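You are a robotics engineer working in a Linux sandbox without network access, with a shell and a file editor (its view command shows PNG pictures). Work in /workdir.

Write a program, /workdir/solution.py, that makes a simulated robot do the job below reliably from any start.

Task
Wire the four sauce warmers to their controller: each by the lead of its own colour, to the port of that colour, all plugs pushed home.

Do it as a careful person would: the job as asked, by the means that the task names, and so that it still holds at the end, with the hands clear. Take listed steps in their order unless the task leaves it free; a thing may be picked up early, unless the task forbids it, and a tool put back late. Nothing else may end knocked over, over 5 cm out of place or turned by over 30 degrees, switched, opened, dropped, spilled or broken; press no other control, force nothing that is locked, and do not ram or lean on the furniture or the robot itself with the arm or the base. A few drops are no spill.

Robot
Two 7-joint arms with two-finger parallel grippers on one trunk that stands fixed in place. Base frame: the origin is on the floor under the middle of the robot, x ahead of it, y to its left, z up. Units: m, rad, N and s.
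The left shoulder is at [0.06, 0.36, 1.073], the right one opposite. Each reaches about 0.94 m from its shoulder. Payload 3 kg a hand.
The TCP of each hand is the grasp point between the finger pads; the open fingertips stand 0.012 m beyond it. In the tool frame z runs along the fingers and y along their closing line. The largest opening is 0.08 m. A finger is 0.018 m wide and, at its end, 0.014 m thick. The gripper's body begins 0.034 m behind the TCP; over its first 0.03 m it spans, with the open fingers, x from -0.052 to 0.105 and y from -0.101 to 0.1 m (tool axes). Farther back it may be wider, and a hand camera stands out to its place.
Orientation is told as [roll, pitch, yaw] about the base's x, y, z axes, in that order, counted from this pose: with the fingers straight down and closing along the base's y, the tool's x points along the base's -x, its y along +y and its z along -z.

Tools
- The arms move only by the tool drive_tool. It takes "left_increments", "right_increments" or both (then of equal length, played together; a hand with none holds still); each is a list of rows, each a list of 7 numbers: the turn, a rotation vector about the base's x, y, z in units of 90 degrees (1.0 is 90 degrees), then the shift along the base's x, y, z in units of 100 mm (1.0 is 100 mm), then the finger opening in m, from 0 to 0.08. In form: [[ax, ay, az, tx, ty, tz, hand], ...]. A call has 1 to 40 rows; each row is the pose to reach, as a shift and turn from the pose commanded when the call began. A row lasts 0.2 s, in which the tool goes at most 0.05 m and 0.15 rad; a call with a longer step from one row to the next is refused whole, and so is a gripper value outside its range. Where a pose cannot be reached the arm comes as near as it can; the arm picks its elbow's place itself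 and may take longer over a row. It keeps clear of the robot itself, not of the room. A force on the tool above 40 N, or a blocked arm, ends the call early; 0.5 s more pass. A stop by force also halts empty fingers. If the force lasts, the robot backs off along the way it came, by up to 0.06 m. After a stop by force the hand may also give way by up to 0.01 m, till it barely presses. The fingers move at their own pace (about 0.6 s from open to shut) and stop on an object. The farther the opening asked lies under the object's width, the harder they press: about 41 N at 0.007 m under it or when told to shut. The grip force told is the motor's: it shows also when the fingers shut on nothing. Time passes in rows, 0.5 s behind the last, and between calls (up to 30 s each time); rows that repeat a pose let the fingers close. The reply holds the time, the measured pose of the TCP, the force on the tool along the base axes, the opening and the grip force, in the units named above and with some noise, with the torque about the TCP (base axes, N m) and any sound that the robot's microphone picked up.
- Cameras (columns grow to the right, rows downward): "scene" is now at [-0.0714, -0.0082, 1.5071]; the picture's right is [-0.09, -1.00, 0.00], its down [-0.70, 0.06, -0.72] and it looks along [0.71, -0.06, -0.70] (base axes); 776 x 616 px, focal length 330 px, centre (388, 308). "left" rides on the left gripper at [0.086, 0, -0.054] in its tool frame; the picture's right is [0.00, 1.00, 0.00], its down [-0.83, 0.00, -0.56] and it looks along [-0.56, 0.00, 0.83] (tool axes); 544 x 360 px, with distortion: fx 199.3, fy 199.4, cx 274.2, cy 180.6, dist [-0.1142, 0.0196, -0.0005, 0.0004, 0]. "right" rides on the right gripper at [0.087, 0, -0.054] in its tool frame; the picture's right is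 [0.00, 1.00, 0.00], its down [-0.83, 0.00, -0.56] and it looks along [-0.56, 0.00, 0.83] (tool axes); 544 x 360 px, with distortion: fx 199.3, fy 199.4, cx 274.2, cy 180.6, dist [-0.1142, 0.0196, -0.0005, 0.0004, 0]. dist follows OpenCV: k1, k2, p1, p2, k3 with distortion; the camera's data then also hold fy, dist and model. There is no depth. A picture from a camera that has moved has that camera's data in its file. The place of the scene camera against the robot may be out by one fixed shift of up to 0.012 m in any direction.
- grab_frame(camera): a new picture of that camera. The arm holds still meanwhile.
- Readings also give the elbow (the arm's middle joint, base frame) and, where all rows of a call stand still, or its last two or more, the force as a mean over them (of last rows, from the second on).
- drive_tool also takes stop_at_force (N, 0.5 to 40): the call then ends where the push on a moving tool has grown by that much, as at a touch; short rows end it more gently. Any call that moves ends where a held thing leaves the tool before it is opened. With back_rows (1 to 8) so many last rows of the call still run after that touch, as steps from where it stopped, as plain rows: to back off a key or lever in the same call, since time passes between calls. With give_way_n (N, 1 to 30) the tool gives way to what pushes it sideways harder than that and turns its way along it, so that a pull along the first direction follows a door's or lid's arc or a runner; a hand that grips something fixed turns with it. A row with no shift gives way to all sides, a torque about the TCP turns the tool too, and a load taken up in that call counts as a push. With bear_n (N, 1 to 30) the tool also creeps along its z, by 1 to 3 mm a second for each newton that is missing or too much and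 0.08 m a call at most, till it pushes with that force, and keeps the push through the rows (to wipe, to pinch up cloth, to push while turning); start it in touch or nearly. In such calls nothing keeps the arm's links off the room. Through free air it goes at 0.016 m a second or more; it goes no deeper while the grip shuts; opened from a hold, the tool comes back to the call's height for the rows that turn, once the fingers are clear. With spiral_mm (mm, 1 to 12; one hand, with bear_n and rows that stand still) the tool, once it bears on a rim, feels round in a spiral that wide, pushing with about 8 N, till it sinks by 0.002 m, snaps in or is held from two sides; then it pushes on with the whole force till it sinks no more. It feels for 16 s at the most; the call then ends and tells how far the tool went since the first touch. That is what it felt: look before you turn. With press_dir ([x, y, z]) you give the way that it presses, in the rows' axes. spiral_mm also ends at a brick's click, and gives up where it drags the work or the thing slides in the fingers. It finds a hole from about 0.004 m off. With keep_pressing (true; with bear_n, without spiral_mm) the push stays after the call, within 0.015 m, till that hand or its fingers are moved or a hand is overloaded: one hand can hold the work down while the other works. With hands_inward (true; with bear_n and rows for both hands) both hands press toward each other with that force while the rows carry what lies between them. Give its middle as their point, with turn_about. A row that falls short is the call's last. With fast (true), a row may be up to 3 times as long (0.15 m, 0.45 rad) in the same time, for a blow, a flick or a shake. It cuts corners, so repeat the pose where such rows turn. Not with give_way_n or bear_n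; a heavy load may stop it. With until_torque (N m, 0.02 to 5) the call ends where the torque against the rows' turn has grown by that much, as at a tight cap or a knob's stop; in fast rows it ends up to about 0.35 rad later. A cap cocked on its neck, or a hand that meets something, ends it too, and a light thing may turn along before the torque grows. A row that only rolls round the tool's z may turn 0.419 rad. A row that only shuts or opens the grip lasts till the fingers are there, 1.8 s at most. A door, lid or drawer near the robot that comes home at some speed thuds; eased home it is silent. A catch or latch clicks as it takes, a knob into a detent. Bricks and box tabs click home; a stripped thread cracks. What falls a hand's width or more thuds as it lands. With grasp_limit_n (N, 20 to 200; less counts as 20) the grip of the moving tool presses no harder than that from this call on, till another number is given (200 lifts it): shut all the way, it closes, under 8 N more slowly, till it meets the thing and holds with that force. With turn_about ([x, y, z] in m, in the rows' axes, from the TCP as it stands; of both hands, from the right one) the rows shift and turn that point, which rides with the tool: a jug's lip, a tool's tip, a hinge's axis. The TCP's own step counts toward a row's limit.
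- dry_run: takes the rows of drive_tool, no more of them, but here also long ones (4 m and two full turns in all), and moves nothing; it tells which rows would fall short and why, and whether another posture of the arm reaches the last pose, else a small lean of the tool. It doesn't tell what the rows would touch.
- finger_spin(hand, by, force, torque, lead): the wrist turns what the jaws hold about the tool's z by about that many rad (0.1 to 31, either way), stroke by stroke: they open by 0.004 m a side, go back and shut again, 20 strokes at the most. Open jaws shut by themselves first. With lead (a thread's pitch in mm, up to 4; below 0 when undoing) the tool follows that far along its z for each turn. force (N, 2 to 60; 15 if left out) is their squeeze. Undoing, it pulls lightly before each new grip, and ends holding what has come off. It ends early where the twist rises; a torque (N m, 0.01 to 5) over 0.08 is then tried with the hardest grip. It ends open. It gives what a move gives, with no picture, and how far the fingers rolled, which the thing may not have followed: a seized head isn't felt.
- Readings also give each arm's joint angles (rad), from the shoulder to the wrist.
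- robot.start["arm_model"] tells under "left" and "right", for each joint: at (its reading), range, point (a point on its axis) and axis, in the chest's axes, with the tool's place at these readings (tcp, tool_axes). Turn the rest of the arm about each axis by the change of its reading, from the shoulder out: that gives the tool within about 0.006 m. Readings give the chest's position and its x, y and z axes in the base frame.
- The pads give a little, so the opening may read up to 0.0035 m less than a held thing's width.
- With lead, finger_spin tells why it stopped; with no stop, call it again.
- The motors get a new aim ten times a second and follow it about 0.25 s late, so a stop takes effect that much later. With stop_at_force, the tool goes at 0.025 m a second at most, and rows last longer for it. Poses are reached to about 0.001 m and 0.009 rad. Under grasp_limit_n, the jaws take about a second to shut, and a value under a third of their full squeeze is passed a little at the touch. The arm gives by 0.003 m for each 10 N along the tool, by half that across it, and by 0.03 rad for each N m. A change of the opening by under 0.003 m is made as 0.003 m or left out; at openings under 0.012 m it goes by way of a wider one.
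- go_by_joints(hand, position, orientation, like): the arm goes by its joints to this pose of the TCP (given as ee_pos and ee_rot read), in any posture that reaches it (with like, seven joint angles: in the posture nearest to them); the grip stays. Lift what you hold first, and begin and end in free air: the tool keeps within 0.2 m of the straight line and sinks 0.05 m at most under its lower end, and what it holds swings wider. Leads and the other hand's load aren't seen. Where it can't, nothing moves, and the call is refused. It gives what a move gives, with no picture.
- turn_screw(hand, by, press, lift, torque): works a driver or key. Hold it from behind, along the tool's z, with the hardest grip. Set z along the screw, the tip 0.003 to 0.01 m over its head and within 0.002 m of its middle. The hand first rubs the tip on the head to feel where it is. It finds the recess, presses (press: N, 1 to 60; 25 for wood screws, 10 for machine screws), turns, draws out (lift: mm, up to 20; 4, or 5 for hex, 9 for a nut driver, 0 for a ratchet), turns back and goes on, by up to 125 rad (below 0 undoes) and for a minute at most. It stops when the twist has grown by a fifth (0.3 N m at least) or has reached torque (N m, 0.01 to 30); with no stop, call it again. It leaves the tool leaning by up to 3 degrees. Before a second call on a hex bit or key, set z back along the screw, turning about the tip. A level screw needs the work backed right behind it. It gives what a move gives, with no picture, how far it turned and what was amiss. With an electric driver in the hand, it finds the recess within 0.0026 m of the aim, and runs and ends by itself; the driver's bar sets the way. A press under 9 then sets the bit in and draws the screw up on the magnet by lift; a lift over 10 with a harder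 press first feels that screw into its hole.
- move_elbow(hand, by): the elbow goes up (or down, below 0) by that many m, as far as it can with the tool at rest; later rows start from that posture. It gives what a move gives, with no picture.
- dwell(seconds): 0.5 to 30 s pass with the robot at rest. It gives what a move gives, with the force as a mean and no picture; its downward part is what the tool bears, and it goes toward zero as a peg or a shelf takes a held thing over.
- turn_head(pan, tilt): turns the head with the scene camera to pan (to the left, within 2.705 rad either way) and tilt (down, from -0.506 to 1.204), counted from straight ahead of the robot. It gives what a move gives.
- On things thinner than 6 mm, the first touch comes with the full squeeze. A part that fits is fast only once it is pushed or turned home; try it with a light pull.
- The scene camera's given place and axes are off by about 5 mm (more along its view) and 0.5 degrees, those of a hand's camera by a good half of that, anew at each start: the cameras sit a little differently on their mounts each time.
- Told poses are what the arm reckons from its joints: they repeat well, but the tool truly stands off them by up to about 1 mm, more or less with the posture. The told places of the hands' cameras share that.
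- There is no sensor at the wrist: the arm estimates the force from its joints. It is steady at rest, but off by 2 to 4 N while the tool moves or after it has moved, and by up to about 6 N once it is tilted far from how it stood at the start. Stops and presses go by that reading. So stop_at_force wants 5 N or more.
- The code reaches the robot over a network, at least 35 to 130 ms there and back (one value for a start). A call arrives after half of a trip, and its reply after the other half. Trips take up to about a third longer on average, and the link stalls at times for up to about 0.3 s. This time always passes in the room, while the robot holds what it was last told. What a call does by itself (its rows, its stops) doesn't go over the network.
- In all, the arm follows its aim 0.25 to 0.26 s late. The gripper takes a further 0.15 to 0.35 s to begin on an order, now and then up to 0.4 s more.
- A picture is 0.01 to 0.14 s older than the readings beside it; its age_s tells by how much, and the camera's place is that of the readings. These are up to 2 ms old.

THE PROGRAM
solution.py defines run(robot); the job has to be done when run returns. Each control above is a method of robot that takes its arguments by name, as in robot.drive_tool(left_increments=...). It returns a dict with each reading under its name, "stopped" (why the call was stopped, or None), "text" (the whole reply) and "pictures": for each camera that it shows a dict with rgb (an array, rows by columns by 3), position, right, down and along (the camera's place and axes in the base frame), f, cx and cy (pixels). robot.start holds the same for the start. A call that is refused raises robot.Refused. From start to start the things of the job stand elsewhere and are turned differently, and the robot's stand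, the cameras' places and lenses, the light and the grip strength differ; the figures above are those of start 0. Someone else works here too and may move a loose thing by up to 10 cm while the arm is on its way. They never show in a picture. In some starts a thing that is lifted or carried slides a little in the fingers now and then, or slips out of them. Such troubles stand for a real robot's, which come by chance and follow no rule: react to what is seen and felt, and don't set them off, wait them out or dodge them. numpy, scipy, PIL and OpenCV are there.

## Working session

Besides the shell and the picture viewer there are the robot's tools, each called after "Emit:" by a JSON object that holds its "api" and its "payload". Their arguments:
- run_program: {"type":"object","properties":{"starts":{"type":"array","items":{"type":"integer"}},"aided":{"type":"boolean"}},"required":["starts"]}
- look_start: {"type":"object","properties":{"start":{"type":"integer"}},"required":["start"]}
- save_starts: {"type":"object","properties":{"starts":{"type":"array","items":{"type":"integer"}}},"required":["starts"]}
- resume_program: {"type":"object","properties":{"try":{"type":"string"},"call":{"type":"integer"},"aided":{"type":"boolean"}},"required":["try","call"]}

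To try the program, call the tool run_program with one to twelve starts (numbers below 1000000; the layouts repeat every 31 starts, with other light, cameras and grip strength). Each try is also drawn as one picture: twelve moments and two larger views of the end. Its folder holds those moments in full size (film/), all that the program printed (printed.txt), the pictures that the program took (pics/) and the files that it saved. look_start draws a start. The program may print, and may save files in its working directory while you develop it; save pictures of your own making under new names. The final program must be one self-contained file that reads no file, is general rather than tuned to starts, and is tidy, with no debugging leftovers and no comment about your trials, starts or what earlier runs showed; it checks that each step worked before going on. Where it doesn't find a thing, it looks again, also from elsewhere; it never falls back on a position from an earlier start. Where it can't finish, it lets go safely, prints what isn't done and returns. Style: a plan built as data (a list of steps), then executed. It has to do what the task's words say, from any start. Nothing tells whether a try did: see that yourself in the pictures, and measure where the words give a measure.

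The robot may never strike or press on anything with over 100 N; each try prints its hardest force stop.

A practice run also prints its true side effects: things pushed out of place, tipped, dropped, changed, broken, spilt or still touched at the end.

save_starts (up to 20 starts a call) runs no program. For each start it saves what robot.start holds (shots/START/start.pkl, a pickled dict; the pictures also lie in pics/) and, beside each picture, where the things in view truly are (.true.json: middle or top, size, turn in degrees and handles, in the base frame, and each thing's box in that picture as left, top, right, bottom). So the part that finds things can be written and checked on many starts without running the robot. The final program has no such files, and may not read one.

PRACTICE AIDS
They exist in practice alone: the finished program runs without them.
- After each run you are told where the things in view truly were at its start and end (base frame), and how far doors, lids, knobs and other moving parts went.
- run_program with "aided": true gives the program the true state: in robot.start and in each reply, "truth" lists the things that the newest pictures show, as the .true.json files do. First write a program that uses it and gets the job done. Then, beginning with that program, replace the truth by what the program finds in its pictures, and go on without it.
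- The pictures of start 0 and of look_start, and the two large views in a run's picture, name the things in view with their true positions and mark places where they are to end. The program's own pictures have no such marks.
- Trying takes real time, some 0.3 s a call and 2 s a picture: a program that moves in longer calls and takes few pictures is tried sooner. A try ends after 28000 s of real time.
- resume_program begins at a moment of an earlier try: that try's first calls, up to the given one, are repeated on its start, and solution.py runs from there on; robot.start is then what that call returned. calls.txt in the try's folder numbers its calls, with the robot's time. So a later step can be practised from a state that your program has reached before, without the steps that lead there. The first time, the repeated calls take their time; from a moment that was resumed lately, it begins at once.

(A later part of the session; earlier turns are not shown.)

```bash
cd /workdir/dev; cat p6_job.py
```

```text
# ---------------------------------------------------------------- the job

class Job:
    """The robot's skills. Each checks what it did and raises Trouble if it went wrong."""

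    def __init__(self, robot):
        self.arms = [Arm(robot, hand) for hand in HANDS]
        self.bench = Bench()
        self.tries = collections.Counter()      # of each means, since a plug was last picked up
        self.cleared = collections.Counter()    # tries at moving plugs out of the way of each socket
        self.relaid = collections.Counter()     # times that each socket's plug was laid down for a better hold
        self.pressed = collections.Counter()    # tries at pressing each socket's plug home
        self.watched = None                     # the point last looked at closely
        self.surveyed = False                   # nothing was touched since the last survey

    # -------- getting about

    def overhead(self, pose):
        return pose.at_height(max(pose.position[2], self.bench.table_z + TRAVEL_HEIGHT))

    def rise(self, arm):
        """Go straight up, clear of the boxes."""
        top = self.overhead(arm.pose)
        if top.position[2] > arm.pose.position[2] + 0.01:
            arm.haul(top) if arm.hold else arm.go(top, 0.025)

    def cross(self, arm, goal, opening=None):
        """Go with an empty hand to over a pose, above the boxes' heads."""
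        self.rise(arm)
        if opening is not None:
            arm.asked_opening = opening
        arm.go(self.overhead(goal))

    def travel(self, arm, goal, opening=None):
        """The same, with the other arm out of the way."""
        self.stand_clear(arm)
        self.cross(arm, goal, opening)

    def carry_to(self, arm, goal):
        """Bring the held plug over a pose, low down and round the fronts of the boxes."""
        bench, goal = self.bench, arm.unwound(goal)
        for back in np.arange(0.0, 0.2, 0.02):
            track = np.linspace(arm.pose.position, goal.shifted(-back).position, 20)[3:-2]
            track[:, 2] = bench.table_z
            if bench.from_boxes(track).min() > 0.015:
                break
        for corner in [goal.shifted(-back), goal] if back else [goal]:
            for height in CARRY_HEIGHTS:
                first, last = (pose.at_height(bench.table_z + height) for pose in (arm.pose, corner))
                if bench.room(first.steps_to(last, 0.015), 2 * PLUG_HALF_WIDTH) > 0.009:
                    break
            note('carry', height, back)
            arm.haul(first)
            arm.haul(last)

    def descend(self, arm, goal):
        if np.linalg.norm(goal.position - arm.pose.position) > 0.003 and arm.feel(goal) > 0.004:
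            raise Trouble(f"the {arm.hand} hand met something on its way down")

    def park(self, arm):
        rest = Pose(self.bench.at_height((0.47, 0.42 * arm.side), 0.27), 0.0, 0.0)
        if np.linalg.norm(arm.pose.position - rest.position) > 0.02:
            self.cross(arm, rest)
            arm.straighten()

    def stand_clear(self, working=None):
        for arm in self.arms:
            if arm is not working:
                self.park(arm)

    # -------- looking

    def overlook(self, arm, shift=(0.0, 0.0, 0.0)):
        """Bring a hand high over its half of the table."""
        place = self.bench.at_height((0.6, 0.2), 0.24) + shift
        self.cross(arm, Pose(place * [1, arm.side, 1], 0.0, 0.0), 0.08)

    def calibrate(self):
        """Learn each hand camera's colour cast and its true place on the tool."""
        for arm in self.arms:
            for shift in VANTAGE_SHIFTS:
                self.overlook(arm, shift)
                arm.go(replace(arm.pose, tilt=-0.3))
                views = [arm.look()]
                arm.grip(0.035)
                views.append(arm.look())
                mount = calibrate_mount(views)
                if mount is not None:
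                    arm.eye.mount = mount
                    break
            self.overlook(arm)
            arm.eye.cast = measure_cast(arm.look(), self.bench.table_z)

    def survey(self, colour=None):
        """Find the boxes and the loose plugs; looks from elsewhere while a box or a plug of the colour is missing."""
        bench, views = self.bench, []

        def complete():
            return colour is None or len(bench.plugs_of(colour)) == bench.loose_count(colour)

        if self.surveyed and colour and complete():
            return
        self.watched = None
        for round_, shift in enumerate(VANTAGE_SHIFTS):
            for arm in sorted(self.arms, key=lambda arm: abs(arm.pose.position[1])):
                self.overlook(arm, shift)
                views.append(arm.look())
            for name in (CONTROLLER, *COLOURS):
                bench.update_box(name, views[-2:], (0.6, 1.05, -0.65, 0.65), 0.005)
            if len(bench.boxes) > len(COLOURS):
                bench.edge = bench.edge or find_table_edge(views, bench.table_z)
                bench.update_plugs(views)
                self.surveyed = True
                if round_ > 0 or complete():
                    return
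        raise Trouble("not all the boxes were found")

    def feel_table(self):
        """Measure the table's height with a light touch on a bare spot."""
        bench = self.bench
        middle = Plug(None, bench.boxes[CONTROLLER].origin - [0.12, 0, 0], 0.0)
        for place in bench.free_places(middle, lambda place: place.yaw == 0):
            pose = Pose(bench.at_height(place.origin, 0.0), 0.0)
            if bench.room([pose.shifted(up=0.014)], 0.0) > 0.015:
                arm = max(self.arms, key=lambda arm: arm.spare_reach(pose))
                self.travel(arm, pose, 0.0)
                arm.touch(pose, 0.025)
                bench.table_z = np.clip(carry(arm.pose.place, finger_points(0.0))[:, 2].min(),
                                        BENCH_HEIGHT - 0.012, BENCH_HEIGHT + 0.012)
                self.surveyed = False
                return

    def look_closely(self, point):
        """Look straight down on the things round a point, unless that was just done."""
        if self.watched is None or np.linalg.norm(point - self.watched) > 0.06:
            pose = self.overhead(Pose(point, 0.0, 0.0).shifted(0.03))
            arm = max(self.arms, key=lambda arm: arm.spare_reach(pose))
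            self.travel(arm, arm.within_reach(pose), 0.08)
            self.bench.update_near(arm.look(), point)
            self.watched = point

    def look_under_edge(self, colour):
        """Where a plug of this colour hangs in front of the table; None if none does."""
        bench, views = self.bench, []
        for arm in self.arms:
            poses = [Pose(bench.at_edge(y * arm.side), 0.0, 0.0).shifted(-0.17, up=0.03) for y in (0.1, 0.3)]
            self.travel(arm, poses[0], 0.08)
            for pose in poses:
                arm.go(pose)
                views.append(arm.look())
            arm.go(poses[0])
        rough = find_hanging(views, colour, bench.at_edge(0.0) - [0.01, 0.0, 0.2], [0.06, 0.65, 0.2], 0.005)
        return None if rough is None else find_hanging(views, colour, rough, [0.01] * 3, 0.001)

    def inspect(self, socket):
        """Look at a socket from near by and note whether its plug is home."""
        bench = self.bench
        for _ in range(3):
            plug = bench.plug_at(socket)
            pose = Pose(bench.at_height(plug.origin, 0.125), plug.yaw, 0.1).shifted(-0.03)
            if bench.room([pose], 0.08) < 0.02:
                pose = self.overhead(pose)
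            arm = min(self.serving(socket), key=lambda arm: np.linalg.norm(arm.pose.position - pose.position))
            self.travel(arm, pose, 0.08)
            self.descend(arm, pose)
            view = arm.look()
            if bench.update_box(socket.box, [view], around(plug.origin, 0.13)):
                gap = measure_seat([view], bench.boxes[socket.box], socket.colour)
                note('seat', socket, gap, socket in bench.felt_home)
                allowed = 0.0055 if socket in bench.felt_home else 0.0025
                (bench.filled.discard if gap is None else bench.filled.add)(socket)
                (bench.home.add if gap is not None and gap < allowed else bench.home.discard)(socket)
                return
            self.survey()
        raise Trouble(f"{socket} isn't in sight")

    # -------- taking hold

    def cheapest(self, options, arms, preferred=()):
        """Of (cost, pose, detail) options the best that an arm can reach, as (cost, arm, pose, detail)."""
        ranked = [(cost + (arm not in preferred) + 10 * max(0.0, 0.03 - arm.spare_reach(pose)), arm, pose, detail)
                  for (cost, pose, detail), arm in itertools.product(options, arms)
                  if min(arm.spare_reach(pose), arm.spare_reach(self.overhead(pose))) > 0.003]
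        out_of_reach = set()
        for option in sorted(ranked, key=lambda option: option[0]):
            _, arm, pose, _ = option
            posture = arm, round(wrap(pose.yaw) / 0.5), pose.tilt
            if posture not in out_of_reach:
                self.stand_clear(arm)
                if arm.can_follow([self.overhead(pose), pose]):
                    return option
                out_of_reach.add(posture)
        return None

    def take(self, plug, takers):
        """Pick up a plug and return the arm. One that can't be had yet is worked into the open instead."""
        bench, tries = self.bench, self.tries
        self.look_closely(plug.origin)
        near = [other for other in bench.loose
                if other.colour == plug.colour and np.linalg.norm(other.origin - plug.origin) < 0.025]
        if not near:
            raise Trouble(f"the {plug.colour} plug isn't where it seemed to be")
        plug = near[0]
        penalties = {kind: 2.0 * tries[kind] for kind in ("direct", "sliding")}
        options = [(cost, grasp.pose(plug), grasp) for cost, grasp in bench.grasps_for(plug, penalties)]
        choice = self.cheapest(options, self.arms, takers)
        note('take', plug, *((choice[0], choice[1].hand, choice[3]) if choice else ()))
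        if choice and choice[0] < 3.8 + 2 * tries["towing"] + 2 * tries["raking"]:
            _, arm, _, grasp = choice
            tries[grasp.kind] += 1
            self.pick_up(arm, plug, grasp)
            tries.clear()
            return arm
        tries["direct"] = tries["sliding"] = 0
        if bench.from_boxes(plug.origin) < 0.07 and tries["raking"] <= tries["towing"]:
            tries["raking"] += 1
            self.rake(plug)
        else:
            tries["towing"] += 1
            self.draw_out(bench.trace(plug), plug.origin, PLUG_TAIL)
        return None

    def pick_up(self, arm, plug, grasp):
        """Take a plug by the sides of its body."""
        bench = self.bench
        hover = grasp.pose(plug).shifted(up=0.04)
        self.travel(arm, hover, grasp.opening)
        self.descend(arm, hover)
        seen, agreeing = fit_plug([bench.views[-1], arm.look()], plug, [0.003, 0.003, 0.002, 0.15, 0.08])
        note('hover', seen, agreeing)
        if agreeing < 0.4 or np.linalg.norm((seen.origin - plug.origin)[:2]) > 0.006:
            raise Trouble(f"the {plug.colour} plug isn't where it was")
        raised = max(0.0, seen.origin[2] - bench.table_z - PLUG_HALF_WIDTH - 0.0015)
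        plug = replace(seen, origin=bench.at_height(seen.origin, PLUG_HALF_WIDTH + raised))
        entry = grasp.entry_pose(plug)
        arm.haul(entry.shifted(up=0.04)) if grasp.entry else arm.go(entry.shifted(up=0.025), 0.01)
        if arm.feel(entry, enough=0.006) > 0.006:
            raise Trouble(f"the fingers met something beside the {plug.colour} plug")
        if grasp.entry:
            arm.feel(grasp.pose(plug).at_height(arm.pose.position[2] + 0.0005))
        arm.grip(0.0)
        if not 0.0105 < arm.opening < 0.0135:
            note('opening', arm.opening)
            arm.grip(grasp.opening)
            raise Trouble(f"the fingers didn't shut on the {plug.colour} plug")
        offset = turned("ZX", [arm.pose.yaw, arm.pose.roll]).T @ (plug.origin - arm.pose.position)
        arm.hold = Hold(plug.colour, offset * [1, 0, 1], grasp.tilt, grasp.backward, sure=not grasp.entry)
        note('hold', arm.hold.offset * 1000, arm.opening)
        bench.loose = bench.others(plug)
        bench.views = [view.without([plug_corners(plug)]) for view in bench.views]
        if grasp.entry:
            arm.haul(entry.at_height(arm.pose.position[2] + 0.003))

    def put_down(self, arm, takers, course=(), margin=0.03, suits=lambda place: True):
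        """Lay the held plug on a free place off a lead's course, a margin within the reach of a taker."""
        bench, hold = self.bench, arm.hold

        def in_reach(place):
            return (suits(place) and arm.spare_reach(hold.pose(place)) > 0.01
                    and max(taker.spare_reach(Grasp().pose(place)) for taker in takers) > margin)

        for place in bench.free_places(hold.plug(arm.pose), in_reach, course):
            pose = hold.pose(place)
            if (bench.room([pose, Grasp().pose(place)], FINGER_GAP) > 0.008
                    and bench.room_from_loose([pose, Grasp().pose(place)], FINGER_GAP, place) > 0.005):
                note('put', place, bench.exposure(place, course), bench.clutter(place))
                self.carry_to(arm, pose)
                if arm.feel(pose, 6.0, 0.006) > 0.015:
                    raise Trouble(f"the {hold.colour} plug didn't get down to the table")
                return self.let_go(arm)
        raise Trouble(f"there is no free place for the {hold.colour} plug")

    def let_go(self, arm):
        arm.grip(FINGER_GAP)
        arm.hold = None
        arm.go(arm.pose.shifted(up=0.03), 0.01)

    def draw_out(self, spots, end, beyond):
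        """Pinch a lead at one of its spots and tow it just over the table, so that its plug comes into the open.

        The spots lead back to the end, where the plug lies or the lead gets out of sight;
        beyond is the length of lead from the first spot on.
        """
        bench = self.bench
        choice = self.cheapest(bench.pinches_for(spots), self.arms)
        if choice is None:
            raise Trouble("there is no room to pinch the lead")
        _, arm, pinch, index = choice
        lifted = pinch.shifted(up=TOW_HEIGHT)
        goals = bench.tow_goals(lifted, end, beyond + TRACE_STEP * index, spots[0].colour)
        goal = next((goal for goal in goals if arm.spare_reach(goal) > 0.01), None)
        note('tow', choice[0], arm.hand, pinch, index, goal)
        if goal is None:
            raise Trouble(f"there is no room to draw the {spots[0].colour} lead out")
        self.travel(arm, pinch, FINGER_GAP)
        if not arm.touch(pinch, 0.005):
            raise Trouble("the fingers met something beside the lead")
        arm.nudge(0.0007 * UP)
        arm.grip(0.0)
        note('pinched', arm.opening, arm.pose.position * 1000)
        try:
            if not 0.001 < arm.opening < 0.0045:
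< truncated lines 305-365 >
..._WIDTH) > 0.003),
                      corners[-1])
        note('pull', start, corner, corners[0], length)
        arm.haul(corner)
        arm.haul(corners[0].at_height(bench.table_z + max(length, TRAVEL_HEIGHT)))
        arm.haul(self.overhead(start.shifted(0.04)))

    def rake(self, plug):
        """Draw a plug a little toward the robot with shut fingers."""
        pose = self.bench.rake_for(plug)
        arm = max(self.arms, key=lambda arm: arm.spare_reach(pose))
        note('rake', pose, self.bench.room([pose], 0.0))
        if self.bench.room([pose], 0.0) < 0:
            raise Trouble(f"there is no room behind the {plug.colour} plug")
        self.travel(arm, pose, 0.0)
        if arm.feel(pose, enough=0.006) > 0.006:
            raise Trouble(f"the fingers didn't get behind the {plug.colour} plug")
        arm.feel(arm.pose.shifted(-0.035), 10.0)
        arm.go(arm.pose.shifted(0.004), 0.01)

    # -------- plugging in

    def serving(self, socket):
        """The arms that reach a socket."""
        pose = plain_hold(socket.colour).pose(self.bench.plug_at(socket))
        arms = sorted(self.arms, key=lambda arm: -arm.spare_reach(pose))
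        return arms[:1] + [arm for arm in arms[1:] if arm.spare_reach(pose) > 0.015]

    def fits(self, arm, socket):
        """Whether the arm can plug in as it holds the plug now."""
        hold = arm.hold
        if hold.backward or not hold.sure or arm not in self.serving(socket):
            return False
        room, roll, _ = self.bench.approach_for(socket, hold)
        best_room, best_roll, _ = self.bench.approach_for(socket, plain_hold(hold.colour))
        return (room > min(0.002, best_room - 0.002) and abs(roll) < abs(best_roll) + 0.25
                and arm.spare_reach(hold.pose(self.bench.plug_at(socket), roll)) > 0.005)

    def line_up(self, arm, socket):
        """Bring the held plug in front of a socket, measuring both on the way. Returns the roll."""
        bench = self.bench
        for _ in range(4):
            _, roll, gap = bench.approach_for(socket, arm.hold)
            aim = bench.plug_at(socket, gap)
            pose = arm.hold.pose(aim, roll).shifted(up=0.055)
            self.carry_to(arm, pose)
            self.descend(arm, pose)
            view = arm.look().without([plug_corners(arm.hold.plug(arm.pose))])
            if not bench.update_box(socket.box, [view]):
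                note('box not seen from 55')
                self.rise(arm)
                bench.update_box(socket.box, [arm.look()], around(bench.boxes[socket.box].origin, 0.13))
            elif np.linalg.norm(bench.plug_at(socket, gap).origin - aim.origin) < 0.008:
                bench.update_boxes_near(view, aim.origin)
                self.descend(arm, arm.hold.pose(bench.plug_at(socket, gap), roll))
                self.check_hold(arm)
                return roll
        raise Trouble(f"{socket} isn't in sight")

    def check_hold(self, arm):
        """See how the plug sits in the fingers now."""
        hold = arm.hold
        slip = measure_slip(arm.look(), hold)
        note('slip', slip, arm.opening)
        if slip is None or abs(slip) > 0.006 or arm.opening < 0.009:
            raise Trouble(f"the {hold.colour} plug isn't properly in the fingers")
        arm.hold = replace(hold, offset=hold.offset + UP * (slip - np.clip(slip / 2, -0.0007, 0.0007)))

    def twists(self, arm, hold, socket):
        """How far the hand has room to roll about the plug in a socket, one way and the other."""
        def has_room(angle):
            pose = hold.pose(self.bench.plug_at(socket), arm.pose.roll + angle)
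            return self.bench.room([pose], 2 * PLUG_HALF_WIDTH, socket) > 0.0 and arm.spare_reach(pose) > 0.0

        low, high = (max([angles[0], *itertools.takewhile(has_room, angles)], key=abs)
                     for angles in np.outer([-TWIST, TWIST], np.arange(1, 9) / 8))
        low = max(low, min(-TWIST / 2, high - TWIST))
        return low, min(high, low + TWIST)

    def push(self, arm, hold, socket, depth, firmly):
        """Work a plug into a socket from a depth, giving way sideways. Tells whether the pin went in.

        Twisted to and fro, the pin slides in under less force than would shift the box.
        """
        axes = turned("z", self.bench.plug_at(socket).yaw)
        start, idle = arm.pose.position - depth * axes[:, 0], arm.force
        twists = self.twists(arm, hold, socket)
        note('   twists', np.array(twists) * 100)
        force, stalls, since_snap = np.zeros(3), 0, 0
        self.bench.felt_home.discard(socket)
        for _ in range(24):
            at_rim = depth < 0.002
            wanted = 8.0 if at_rim and not firmly else 11.0 + 2 * stalls
            shift = axes @ [np.clip((wanted + force[0]) / STIFFNESS, 0.0, 0.002),
                            *(force[1:] - np.clip(force[1:], -2.5, 2.5)) / (2 * STIFFNESS)]
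            pressing = force[0] < -4 or not at_rim
            reply = arm.twist(hold, shift, twists) if pressing else arm.nudge(shift)
            progress = (arm.pose.position - start) @ axes[:, 0] - depth
            depth, force = depth + progress, (arm.force - idle) @ axes
            stalls = stalls + 1 if pressing and progress < 0.0004 else 0
            since_snap += "snap" in reply["text"] or since_snap > 0
            note('   push %.1f' % (depth * 1000), force, 'snap' if 'snap' in reply["text"] else '', '%.1f' % (1000 * (arm.pose.position - start)[2]))
            if reply["stopped"] or since_snap > 2 or stalls > (1 if at_rim else 3) or depth > PIN_LENGTH + 0.007:
                break
        if since_snap:
            self.bench.felt_home.add(socket)
        if not reply["stopped"]:
            arm.nudge(axes[:, 0] * min(force[0], 0.0) / STIFFNESS)
        return depth > 0.002 or since_snap > 0

    def plug_in(self, arm, socket):
        """Push the held plug home, trying a little higher and lower if it meets the rim."""
        bench = self.bench
        roll = self.line_up(arm, socket)
        aim = bench.plug_at(socket, PIN_LENGTH + 0.003)
        for up, firmly in ((0.0, False), (-0.003, False), (0.003, False), (0.0, True), (-0.006, False), (0.006, False)):
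            pose = arm.hold.pose(aim, roll).shifted(up=up)
            arm.go(pose.shifted(-0.002).at_height(arm.pose.position[2]), 0.004)
            arm.go(pose, 0.003)
            depth = (arm.pose.position - pose.position) @ heading(aim.yaw) - 0.003
            note('probe', up, turned('z', -aim.yaw) @ (arm.pose.position - pose.position) * 1000)
            if self.push(arm, arm.hold, socket, depth, firmly):
                self.let_go(arm)
                bench.filled.add(socket)
                return self.inspect(socket)
        arm.go(arm.pose.shifted(-0.008), 0.004)
        raise Trouble(f"the plug doesn't go into {socket}")

    def press_home(self, socket):
        """Take hold of a plug that stands out of its socket, and push it in."""
        bench, arm, hold = self.bench, self.serving(socket)[0], plain_hold(socket.colour)
        self.pressed[socket] += 1
        _, roll, _ = bench.approach_for(socket, hold)
        pose = hold.pose(bench.plug_at(socket, 0.005), roll)
        self.travel(arm, pose, FINGER_GAP)
        self.descend(arm, pose)
        arm.grip(0.0)
        if arm.opening > 0.009:
            self.push(arm, hold, socket, PIN_LENGTH - 0.005, True)
        self.let_go(arm)
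        self.inspect(socket)

    # -------- deciding what to do next

    def fetch(self, socket):
        """Do one thing that brings a plug of its colour nearer to a socket."""
        bench = self.bench
        self.survey(socket.colour)
        for rough in bench.plugs_for(socket):
            self.look_closely(rough.origin)
            if bench.plugs_for(socket):
                break
        else:
            return self.retrieve(socket)
        plug, *others = bench.plugs_for(socket)
        if self.tries["towing"] % 3 == 2:       # this plug is hard to get at
            self.tries["towing"] += 1
            if not others:
                return self.uncover(socket)
            plug = others[0]
        blockers = [other for other in bench.others(plug)
                    if bench.from_edge(other.origin) > -0.005 and bench.in_the_way(socket, plug, other)]
        note('fetch', socket, plug, *others, '| way', *blockers)
        if blockers and self.cleared[socket] < 4 and not self.tries["towing"]:
            self.cleared[socket] += 1
            takers = self.serving(socket.partner) if blockers[0].colour == socket.colour else self.arms
            if arm := self.take(blockers[0], self.arms):
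                self.put_down(arm, takers, bench.course(socket, plug),
                              suits=lambda place: not bench.in_the_way(socket, plug, place))
            return
        arm = self.take(plug, self.serving(socket))
        if arm and self.fits(arm, socket):
            self.plug_in(arm, socket)
        elif arm:
            self.relaid[socket] += 1
            self.put_down(arm, self.serving(socket), margin=0.03 * min(self.relaid[socket], 3))

    def retrieve(self, socket):
        """Get a plug back that is out of sight: it may hang over the table's edge."""
        bench = self.bench
        point = self.look_under_edge(socket.colour)
        note('hanging', Plug(socket.colour, point, 0) if point is not None else None)
        arm = None if point is None else self.take_hanging(socket.colour, point)
        if arm is None:
            return self.uncover(socket)
        anchor = bench.plug_at(socket.partner).origin
        self.put_down(arm, self.serving(socket), suits=lambda place: (
            socket.partner not in bench.filled or 0.18 < np.linalg.norm(place.origin - anchor) < 0.4))

    def uncover(self, socket):
        """Follow a lead from its seated plug, and draw the other one out by it."""
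        bench = self.bench

        def trace():
            spots = bench.trace(bench.plug_at(socket.partner), LEAD_LENGTH - 0.03)
            spots = itertools.takewhile(lambda spot: bench.from_edge(spot.origin) > 0, spots)
            return [replace(spot, yaw=wrap(spot.yaw + math.pi)) for spot in spots][::-1]

        if socket.partner in bench.filled and len(trace()) > 10:
            self.look_closely(trace()[10].origin)
            if (spots := trace()) and (self.tries["towing"] or not bench.plugs_for(socket)):
                return self.draw_out(spots, spots[0].origin, LEAD_LENGTH + PLUG_TAIL - TRACE_STEP * len(spots))
        if not bench.plugs_for(socket):
            raise Trouble(f"found no loose {socket.colour} plug")

    def recover(self):
        """Free the hands after trouble."""
        for arm in self.arms:
            if arm.hold and arm.opening > 0.009:
                with contextlib.suppress(Trouble):
                    self.put_down(arm, self.arms)
            if arm.hold and arm.opening > 0.009:
                with contextlib.suppress(Trouble):
                    arm.feel(arm.pose.at_height(self.bench.table_z + 0.016), 6.0)
            if arm.hold:
                self.let_go(arm)

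    @contextlib.contextmanager
    def attempt(self):
        """One try at something; after trouble the hands are freed for the next."""
        try:
            yield
        except Trouble as trouble:
            note('TROUBLE', trouble)
            self.recover()
        finally:
            self.surveyed = False

    # -------- the steps of the plan

    def set_aside(self, colour):
        """Get a lead out to the nearer end of the table, so that the others aren't laid over it."""
        bench = self.bench
        for _ in range(5):
            self.survey(colour)
            middle = bench.lead_middle(colour)
            arm = max(self.arms, key=lambda arm: arm.side * middle)
            inner = [plug for plug in bench.plugs_of(colour) if arm.side * bench.from_middle(plug.origin) < ASIDE]
            note('set aside', middle, *bench.plugs_of(colour))
            if not inner:
                return
            with self.attempt():
                plug = min(inner, key=lambda plug: bench.from_edge(plug.origin))
                if taker := self.take(plug, [arm]):
                    if taker is arm:
                        self.hoist(arm, bench.at_place(0.11, bench.from_middle(plug.origin) + 0.2 * arm.side))
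                        self.lay_aside(arm)
                    else:
                        self.put_down(taker, [arm])

    def free_lead(self, colour):
        """If a lead runs under a box, get it out."""
        bench = self.bench
        for _ in range(3):
            self.survey(colour)
            places = bench.pinned(colour)
            note('pinned', *itertools.chain(*places))
            if not places:
                return
            _, plug, point = places[0]
            with self.attempt():
                if arm := self.take(plug, self.arms):
                    self.pull_out(arm, point, min(LEAD_LENGTH + 0.04 - places[-1][0], 0.4))
                    return self.put_down(arm, self.arms)

    def wire(self, colour):
        self.survey(colour)
        for socket in self.bench.sockets_for(colour):
            self.connect(socket)

    def connect(self, socket):
        """Get a plug of its colour home in a socket."""
        bench = self.bench
        self.tries.clear()
        for _ in range(12):
            if socket in bench.home or socket in bench.filled and self.pressed[socket] >= 3:
                break
            with self.attempt():
                self.press_home(socket) if socket in bench.filled else self.fetch(socket)
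        if socket not in bench.home:
            raise Trouble(f"no plug is home in {socket}")


def wiring_plan(job):
    """The steps. The leads of the warmers on the left wait at the table's ends while the others are wired;
    on each side the inner warmer comes first. At last each socket is checked once more."""
    bench = job.bench
    place = {colour: bench.from_middle(bench.boxes[colour].origin) for colour in COLOURS}
    colours = sorted(COLOURS, key=lambda colour: (place[colour] > 0, abs(place[colour])))
    sockets = [Socket(box, colour) for colour in colours for box in (CONTROLLER, colour)]
    return ([(job.set_aside, colour) for colour in colours if place[colour] > 0]
            + [(action, colour) for colour in colours for action in (job.free_lead, job.wire)]
            + [(action, socket) for socket in sockets for action in (job.inspect, job.connect)])


def execute(plan):
    for action, *arguments in plan:
        try:
            note('STEP', action.__name__, *arguments)
            action(*arguments)
        except Trouble as trouble:
            print("Trouble:", trouble)


def run(robot):
    job = Job(robot)
    execute([(job.calibrate,), (job.survey,), (job.feel_table,)])
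    note('table', job.bench.table_z)
    execute(wiring_plan(job))
    execute([(job.stand_clear,)])
    print("home:", len(job.bench.home))
```

```bash
cd /workdir/dev; sed -n 300,370p p6_job.py; cat p5_bench.py
```

```text
        arm.nudge(0.0007 * UP)
        arm.grip(0.0)
        note('pinched', arm.opening, arm.pose.position * 1000)
        try:
            if not 0.001 < arm.opening < 0.0045:
                raise Trouble("the fingers didn't shut on the lead")
            arm.haul(lifted)
            arm.haul(goal)
            arm.feel(goal.at_height(pinch.position[2] + 0.004))
        finally:
            self.let_go(arm)

    def take_hanging(self, colour, point):
        """Reach for a plug that hangs in front of the table, and bring it up. Returns the arm, if one gets there."""
        arms = sorted(self.arms, key=lambda arm: -arm.side * point[1])
        for arm, turn in itertools.product(arms, REACHING_TURNS):
            way = self.bench.way_under_edge(Pose(point, -turn * arm.side, REACHING_TILT))
            self.stand_clear()
            if way and arm.can_follow([self.overhead(way[0]), *way]):
                break
        else:
            return None
        note('reach', arm.hand, *way)
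        self.travel(arm, way[0], 0.06)
        try:
            for pose in way:
                arm.go(pose, 0.02)
            arm.grip(0.0)
            note('caught', arm.opening)
            if arm.opening < 0.009:
                arm.grip(0.06)
                raise Trouble(f"the fingers missed the hanging {colour} plug")
            arm.hold = Hold(colour, -FINGERTIP * UP, 0.0, backward=True, sure=False)
        finally:
            for pose in [*way[-3::-1], replace(way[0], tilt=0.0)]:
                arm.go(pose, 0.02)
        return arm

    def hoist(self, arm, point):
        """Peel the held lead off the table and lift it over a point till it hangs free of the others."""
        top = arm.within_reach(replace(arm.pose, position=self.bench.at_height(point, HOIST_HEIGHT), roll=0.0))
        for pose in (self.overhead(arm.pose), top.shifted(up=-0.6 * LEAD_LENGTH), top):
            arm.haul(pose)
        note('hoisted', arm.pose, arm.force)

    def lay_aside(self, arm):
        """Lower a hanging lead onto the arm's end of the table, in a bend with both plugs outward."""
        bench, side = self.bench, arm.side
        first, *others = [Pose(bench.at_place(inward, side * outward, height), side * yaw)
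                          for inward, outward, height, yaw in WAITING_COURSE]
        arm.haul(arm.within_reach(first.at_height(arm.pose.position[2])))
        for pose in [first, *others]:
            arm.go(arm.within_reach(pose), 0.015)
        self.put_down(arm, [arm], suits=lambda place: side * place.yaw > 1.2)

    def pull_out(self, arm, point, length):
        """Free a held lead from under a box. Drawn straight up, it doesn't drag the box along."""
        bench, start = self.bench, arm.pose
        box = min(bench.boxes.values(), key=lambda box: distance_from_box(box, point))
        away = (point - footprint(box).mean(0)) * [1, 1, 0]
        tail = arm.hold.plug(start).origin - PLUG_TAIL * heading(arm.hold.plug(start).yaw)
        shift = (point + 0.03 * away / np.linalg.norm(away) - tail) * [1, 1, 0]
        arm.hold = replace(arm.hold, sure=False)
        arm.haul(start.shifted(up=0.015))
        corners = [self.overhead(replace(start, position=start.position + share * shift)) for share in (1, 0.75, 0.5, 0.25, 0)]
        corner = next((pose for pose in corners if bench.room(arm.pose.steps_to(pose, 0.01), 2 * PLUG_HALF_WIDTH) > 0.003),
                      corners[-1])
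        note('pull', start, corner, corners[0], length)
        arm.haul(corner)
        arm.haul(corners[0].at_height(bench.table_z + max(length, TRAVEL_HEIGHT)))
        arm.haul(self.overhead(start.shifted(0.04)))


# ---------------------------------------------------------------- the table

@dataclass(frozen=True)
class Socket:
    box: str
    colour: str

    def __str__(self):
        return f"the {self.colour} port" if self.box == CONTROLLER else f"the {self.colour} warmer"

    @property
    def partner(self):
        """The socket for the other end of the lead."""
        return Socket(self.colour if self.box == CONTROLLER else CONTROLLER, self.colour)


class Bench:
    """What is known of the things on the table, and where that leaves room for a hand."""

    def __init__(self):
        self.table_z = BENCH_HEIGHT
        self.edge = None            # two points on the table's near edge
        self.boxes = {}
        self.loose = []             # plugs that lie on the table
        self.filled = set()         # sockets with a plug in them
        self.felt_home = set()      # those of them where it was felt to go home
        self.home = set()           # those where it is seen to be home
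        self.views = []             # the latest ones, with the boxes masked out

    def at_height(self, point, height):
        return np.array([point[0], point[1], self.table_z + height])

    def from_edge(self, point):
        """How far a point lies in from the table's near edge."""
        right, left = self.edge
        return point[0] - np.interp(point[1], [right[1], left[1]], [right[0], left[0]])

    def at_edge(self, y):
        return self.at_height((-self.from_edge((0.0, y)), y), 0.0)

    def at_place(self, inward, left, height=0.0):
        """The point so far in from the table's edge, to the left of the controller and over the table."""
        return self.at_edge(self.boxes[CONTROLLER].origin[1] + left) + [inward, 0.0, height]

    def from_middle(self, point):
        """How far a point lies to the left of the controller."""
        return point[1] - self.boxes[CONTROLLER].origin[1]

    def from_boxes(self, points):
        return np.min([distance_from_box(box, points) for box in self.boxes.values()], axis=0)

    def plug_at(self, socket, gap=0.0):
        """A plug in line with a socket, a gap short of being home."""
        box = self.boxes[socket.box]
        origin = box.socket(socket.colour) - heading(box.yaw) * (PLUG_HALF_LENGTH + gap)
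        return Plug(socket.colour, origin, box.yaw)

    def sockets_for(self, colour):
        """A lead's two sockets. The warmer comes first if the lead lies in front of it."""
        port, warmer = Socket(CONTROLLER, colour), Socket(colour, colour)
        ways = [abs(plug.origin[1] - self.boxes[colour].origin[1]) for plug in self.plugs_of(colour)]
        return (warmer, port) if ways and sum(ways) < 0.22 * len(ways) else (port, warmer)

    def onward(self, socket):
        """The way along the table from a socket to its partner."""
        return np.array([0.0, np.sign(self.plug_at(socket.partner).origin[1] - self.plug_at(socket).origin[1]), 0.0])

    def plugs_of(self, colour):
        return [plug for plug in self.loose if plug.colour == colour and self.from_edge(plug.origin) > -0.005]

    def plugs_for(self, socket):
        """The loose plugs for a socket. The left plug suits the left socket; that leaves no loop in the lead."""
        plugs = self.plugs_of(socket.colour)
        left = leftward(sum(wrap(plug.yaw) for plug in plugs) / 2)
        return sorted(plugs, key=lambda plug: plug.origin @ left * self.onward(socket)[1])

    def trace(self, plug, length=0.6 * LEAD_LENGTH):
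        return trace_lead(self.views, plug, length, self.table_z)

    def lead_middle(self, colour):
        """How far to the left of the controller a loose lead lies on the whole."""
        shifts = grid(np.arange(0.0, 0.22, 0.002), np.arange(-0.5, 0.5, 0.004), [LEAD_RADIUS])
        seen = seen_leads(self.views, [colour], self.at_place(0.0, 0.0) + shifts) ** 4
        return np.average(shifts[:, 1], weights=seen + 1e-9)

    def pinned(self, colour):
        """Where a loose lead runs under a box, as (length of lead up to there, plug, point), the shortest first."""
        places = []
        for plug in self.plugs_of(colour):
            points = np.array([plug.origin, *(spot.origin for spot in self.trace(plug))])
            gaps = self.from_boxes(points)
            gaps[-1] -= 0.012 * (len(points) * TRACE_STEP < 0.6 * LEAD_LENGTH)
            places += [(index * TRACE_STEP, plug, points[index]) for index in np.flatnonzero(gaps < 0.003)[:1]]
        return sorted(places, key=lambda place: place[0])

    def apron(self, socket):
        """Points on the table under a plugged-in plug and the part of its lead that stands in the air."""
        plug = self.plug_at(socket)
        return self.at_height(plug.origin, PLUG_HALF_WIDTH) - np.outer(np.linspace(0, APRON, 9), heading(plug.yaw))

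    def course(self, socket, plug):
        """Points along which the lead will roughly lie once this plug is in the socket."""
        apron = self.apron(socket)
        return np.vstack([apron, np.linspace(apron[-1], plug.origin - 0.18 * heading(plug.yaw), 25)])

    def in_the_way(self, socket, plug, other):
        """Whether another plug would be covered or pushed off the table if this one went into the socket."""
        apron = self.apron(socket)
        if other.colour != plug.colour:
            return distance_from_plug(other, apron).min() < 0.015
        return (distance_from_plug(other, self.course(socket, plug)).min() < 0.025
                or (apron[-1] - other.origin) @ heading(plug.yaw) > 0.06
                or self.from_edge(other.origin) < EDGE_MARGIN)

    def loose_count(self, colour):
        return 2 - sum(socket.colour == colour for socket in self.filled)

    def others(self, plug):
        return [other for other in self.loose
                if other.colour != plug.colour or np.linalg.norm(other.origin - plug.origin) > 0.012]

    # -------- taking in pictures

    def table_only(self, view):
        """The view without the boxes and the plugs that stick in them."""
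        solids = [part for box in self.boxes.values() for part in box_outlines(box)]
        return view.without(solids + [plug_corners(self.plug_at(socket)) for socket in self.filled])

    def update_box(self, name, views, area=None, tolerance=0.0):
        """Find a box again where it was, else in the area. Tells whether it was seen.

        A place that is known is kept unless the new one differs by more than the tolerance.
        """
        known = self.boxes.get(name)
        found = self.refit(known, views) if known else []
        if area and not found:
            neighbours = [box for other, box in self.boxes.items() if other != name]
            found = [box for box in find_boxes(views, name, area, self.table_z)
                     if all(distance_from_box(other, footprint(box)).min() > 0 for other in neighbours)]
        if found and not known:
            self.boxes[name] = found[0]
        elif found and np.linalg.norm(footprint(found[0])[:5] - footprint(known)[:5], axis=1).max() > tolerance:
            note('box', name, known, '->', found[0])
            self.boxes[name] = replace(found[0], colours=known.colours)
        return bool(found)

    def refit(self, box, views):
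        """The box where it was, or pushed a little back, if the views show it there."""
        for back in (0.0, 0.007, 0.014):
            origin = self.at_height(box.origin + back * heading(box.yaw), SOCKET_HEIGHT)
            fitted, agreeing = fit_box(views, replace(box, origin=origin), height_doubt=0.001)
            if agreeing > 0.5:
                return [fitted]
        return []

    def find_loose(self, views, colour, area):
        plugs = find_plugs(views, colour, area, self.table_z) if self.loose_count(colour) else []
        return [plug for plug in plugs if self.from_boxes(plug.origin) > 0.002][:self.loose_count(colour)]

    def update_plugs(self, views):
        """Find all loose plugs in front of the boxes."""
        self.views = [self.table_only(view) for view in views]
        middle = self.boxes[CONTROLLER].origin[1]
        area = (min(point[0] for point in self.edge) - 0.01, max(box.origin[0] for box in self.boxes.values()) + 0.03,
                middle - TABLE_END - 0.03, middle + TABLE_END + 0.03)
        self.loose = [plug for colour in COLOURS for plug in self.find_loose(self.views, colour, area)]

    def update_boxes_near(self, view, point):
        for name, box in list(self.boxes.items()):
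            if distance_from_box(box, point) < 0.16:
                self.update_box(name, [view], tolerance=0.003)

    def update_near(self, view, point):
        """Take in a close view of the things round a point."""
        self.update_boxes_near(view, point)
        view = self.table_only(view)
        self.views.append(view)
        self.loose = [plug for plug in self.loose if np.linalg.norm(plug.origin - point) > 0.085]
        for colour in COLOURS:
            for plug in self.find_loose([view], colour, around(point, 0.1)):
                self.loose = self.others(plug) + [plug]

    # -------- room and clutter

    def room(self, poses, opening, apart_from=None):
        """The least distance of the hand from the boxes and from the plugs that stick in them."""
        points = hand_at(poses, opening)
        gaps = [distance_from_box(box, points).min() for box in self.boxes.values()
                if min(np.linalg.norm(box.origin - pose.position) for pose in poses) < 0.35]
        gaps += [distance_from_plug(self.plug_at(socket, way), points + sag * UP).min()
                 for socket in self.filled - {apart_from} for way, sag in ((0.0, 0.0), (0.035, 0.008))]
        return min([points[:, :len(HAND_POINTS), 2].min() - self.table_z - 0.003, *gaps])

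    def room_from_loose(self, poses, opening, plug):
        """The least distance of the hand from the loose plugs other than this one."""
        points = hand_at(poses, opening).reshape(-1, 3)
        return min((distance_from_plug(other, points).min() for other in self.others(plug)), default=1.0)

    def covered(self, place, xs, ys, height, colours=tuple(COLOURS), views=None):
        """The share of a patch that leads cover. It is given in the frame of a plug or a spot."""
        points = carry(frame(turned("z", place.yaw), self.at_height(place.origin, height)), grid(xs, ys, [0.0]))
        return seen_leads(views or self.views, colours, points).mean()

    def finger_clutter(self, plug, grasp, views=None):
        """How far leads cover the table under the left and the right finger and on their way in."""
        spot = Plug(plug.colour, plug.origin + grasp.along * heading(plug.yaw), plug.yaw + grasp.turn)
        xs, ys = np.linspace(-0.01, 0.01, 9), np.linspace(0.008, grasp.opening / 2 + 0.015, 9)
        return [self.covered(spot, xs, side * ys, LEAD_RADIUS, views=views) for side in (1, -1)]

    # -------- choosing how to take hold

    def grasps_for(self, plug, penalties):
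        """The ways of taking a plug that leave room for the hand, as (cost, grasp)."""
        views = [self.views[-1].without([plug_body(plug)])]
        foreign = [colour for colour in COLOURS if colour != plug.colour]
        width = np.linspace(-0.005, 0.005, 5)
        options = []
        for along, turn in grid([0.0, -0.005, -0.01, 0.005, 0.01], GRASP_TURNS):
            beside = self.finger_clutter(plug, Grasp(along, turn), views)
            across = self.covered(plug, np.linspace(along - 0.01, PLUG_TIP, 15), width,
                                  2 * PLUG_HALF_WIDTH + LEAD_RADIUS, foreign, self.views[-1:])
            cost = 35 * abs(along) + 0.6 * (along > 0) + 25 * across
            options += [(cost + 10 * sum(beside), Grasp(along, turn)),
                        (cost + 0.2 + sum(beside) + 2 * min(beside), Grasp(along, turn, clearance=0.005))]
        for entry, turn in grid(GRASP_ENTRIES, [0.0, math.pi]):
            clutter = (sum(self.finger_clutter(plug, Grasp(entry, turn), views))
                       + self.covered(plug, entry + np.linspace(-0.01, 0.01, 9), width, LEAD_RADIUS, foreign, views))
            options.append((1.5 + 10 * abs(entry) + 6 * clutter, Grasp(0.0, turn, entry=entry)))
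        options = [(cost + penalties[grasp.kind] + abs(math.sin(grasp.turn)) + grasp.backward * (0.3 if grasp.entry else 1)
                    + (TILT - tilt) + 1.5 * abs(roll), replace(grasp, tilt=tilt, roll=roll))
                   for cost, grasp in options for tilt, roll in GRASP_LEANS]
        return self.with_room(plug, options)

    def with_room(self, plug, options):
        """The cheaper of these grasps that leave room for the hand; little room costs more."""
        kept, best = [], math.inf
        for cost, grasp in sorted(options, key=lambda option: option[0]):
            if cost > best + 1.5:
                break
            if grasp.reach > 0.0155:
                continue
            poses = [grasp.pose(plug), grasp.entry_pose(plug)] if grasp.entry else [grasp.pose(plug)]
            room = min(self.room(poses, grasp.opening), self.room_from_loose(poses, grasp.opening, plug) + 0.002)
            if room > 0.002:
                kept.append((cost + 150 * max(0.0, 0.006 - room), grasp))
                best = min(best, kept[-1][0])
        return kept

    def pinches_for(self, spots):
        """The ways of pinching a lead, best close behind its plug, as (cost, pose, index of the spot)."""
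        options = []
        for index, spot in list(enumerate(spots))[3:-2:2]:
            if self.from_edge(spot.origin) > 0.012:
                grasps = [Grasp(0.0, turn, 0.0, 0.0, -0.001) for turn in GRASP_TURNS]
                costs = [abs(math.sin(grasp.turn)) + 0.2 * abs(wrap(spot.yaw + grasp.turn)) + 0.03 * abs(index - 6)
                         + 15 * sum(self.finger_clutter(spot, grasp)) for grasp in grasps]
                lying = replace(spot, colour=None, origin=self.at_height(spot.origin, PLUG_HALF_WIDTH))
                options += [(cost, grasp.pose(lying), index) for cost, grasp in self.with_room(lying, zip(costs, grasps))]
        return options

    def rake_for(self, plug):
        """Where shut fingers come down behind a plug to draw it into the open."""
        box = min(self.boxes.values(), key=lambda box: distance_from_box(box, plug.origin))
        fingers, options = finger_points(0.0), []
        for turn, along, tilt, roll in grid([0.0, 0.25, -0.25, 0.5, -0.5], [-0.011, -0.02, 0.0],
                                            [TILT, 0.38], [0.0, 0.17, -0.17, 0.34, -0.34]):
            pose = Pose(plug.origin + along * heading(plug.yaw), box.yaw + turn, tilt, roll)
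            pose = pose.shifted(0.01, up=self.table_z + 0.003 - carry(pose.place, fingers)[:, 2].min())
            while distance_from_plug(plug, carry(pose.place, fingers)).min() < 0.0025:
                pose = pose.shifted(0.001)
            room = min(self.room([pose], 0.0), self.room_from_loose([pose], 0.0, plug) + 0.002)
            slant = abs(math.cos(plug.yaw - pose.yaw))
            cost = (0.4 * abs(turn) + 0.7 * slant + 15 * abs(along + 0.011) + 2 * (tilt - TILT) + abs(roll)
                    + 200 * max(0.0, 0.004 - room))
            options.append((cost, pose))
        return min(options, key=lambda option: option[0])[1]

    # -------- choosing where to go

    def exposure(self, plug, course=()):
        """How badly a plug would lie: near the edge, the boxes, other plugs, or leads that stand in the air."""
        leads = np.vstack([np.zeros((1, 3)), *course, *(self.apron(socket) for socket in self.filled)])
        track = plug.origin - np.outer([0.0, 0.04, 0.08], heading(plug.yaw))
        from_plugs = min((distance_from_plug(other, track).min() for other in self.loose), default=1.0)
        return (2 * max(0.0, 0.095 - self.from_edge(plug.origin)) + 2 * max(0.0, 0.07 - self.from_boxes(plug.origin))
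                + 4 * max(0.0, 0.04 - from_plugs) + 8 * max(0.0, 0.035 - distance_from_plug(plug, leads).min()))

    def clutter(self, plug):
        """How far leads cover the table under and beside a place for a plug."""
        xs = np.linspace(-0.024, 0.024, 13)
        return (self.covered(plug, xs, np.linspace(-0.008, 0.008, 5), LEAD_RADIUS)
                + self.covered(plug, xs, np.linspace(-0.03, 0.03, 16), LEAD_RADIUS))

    def free_places(self, plug, suits, course=()):
        """Places to move a plug to that suit the caller, the best first. Going pin first is best."""
        def effort(place):
            shift = (place.origin - plug.origin) * [1, 1, 0]
            return (0.6 * np.linalg.norm(shift) + max(0.0, -shift @ heading(plug.yaw))
                    + 0.03 * abs(wrap(place.yaw - plug.yaw)))

        def is_open(place):
            beside_the_boxes = abs(self.from_middle(place.origin)) > TABLE_END - 0.12
            return beside_the_boxes or place.origin[0] < self.boxes[CONTROLLER].origin[0] - 0.055

        corner = [max(point[0] for point in self.edge), self.boxes[CONTROLLER].origin[1]]
        places = [Plug(plug.colour, self.at_height(corner + spot[:2], PLUG_HALF_WIDTH), spot[2])
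                  for spot in grid(np.arange(0.045, 0.23, 0.013), np.linspace(-0.66, 0.66, 89), np.linspace(-1.5, 1.5, 7))]
        places = (place for place in sorted(places, key=effort) if is_open(place) and suits(place))
        costs = [(effort(place) + self.exposure(place, course), place) for place in itertools.islice(places, 2000)]
        likely = sorted(costs, key=lambda pair: pair[0])[:500]
        return [place for _, place in sorted(likely, key=lambda pair: pair[0] + self.clutter(pair[1]))]

    def tow_goals(self, pose, end, trailing, colour):
        """Poses to draw a pinched lead to, the best first. A length of it trails toward a point."""
        anchors = [self.plug_at(socket).origin for socket in self.filled if socket.colour == colour]
        goals = []
        for way, angle in grid([0.05, 0.08, 0.12, 0.16, 0.21], np.arange(24) * math.pi / 12):
            goal = replace(pose, position=pose.position + way * heading(angle))
            back = (end - goal.position) * [1, 1, 0]
            drawn = np.linalg.norm(back) - trailing
            plug = Plug(colour, self.at_height(end - drawn * back / np.linalg.norm(back), PLUG_HALF_WIDTH),
                        math.atan2(back[1], back[0]))
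            if (self.from_edge(goal.position) > 0.02 and self.room(pose.steps_to(goal, 0.03), FINGER_GAP) > 0.002
                    and all(np.linalg.norm(goal.position - anchor) < LEAD_LENGTH - trailing - 0.02 for anchor in anchors)):
                cost = self.exposure(plug) + self.clutter(plug) if drawn > 0.035 else 2 - 5 * drawn
                goals.append((cost + 0.3 * way, goal))
        return [goal for _, goal in sorted(goals, key=lambda goal: goal[0])]

    def way_under_edge(self, goal):
        """Poses that lead from above the table's edge to one below it; none if the hand would graze the top."""
        before = goal.shifted(-0.06)
        outside = replace(before, position=before.position - [self.from_edge(before.position) + 0.11, 0.0, -0.05])
        way = [replace(outside, tilt=TILT).at_height(self.table_z + 0.1), outside, before, goal]
        points = hand_at([pose for start, end in zip(way, way[1:]) for pose in start.steps_to(end, 0.02)], 0.06)
        points = points[np.abs(points[..., 2] - self.table_z + TOP_THICKNESS / 2) < TOP_THICKNESS / 2 + 0.015]
        return way if self.from_edge(points.T).max(initial=-1.0) < -0.01 else []

    def approach_for(self, socket, hold):
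        """The best way in at a socket, as (room, roll about the plug, gap to come down at)."""
        options = []
        for roll, gap in grid(np.linspace(-0.6, 0.6, 13), [0.024, 0.016]):
            last, first = (hold.pose(self.plug_at(socket, way), roll) for way in (0.0, gap))
            room = self.room([last, first, first.shifted(up=0.025), first.shifted(up=0.055)], 2 * PLUG_HALF_WIDTH, socket)
            options.append((abs(roll) - 10 * gap + 200 * max(0.0, 0.003 - room), room, roll, gap))
        return min(options)[1:]
```

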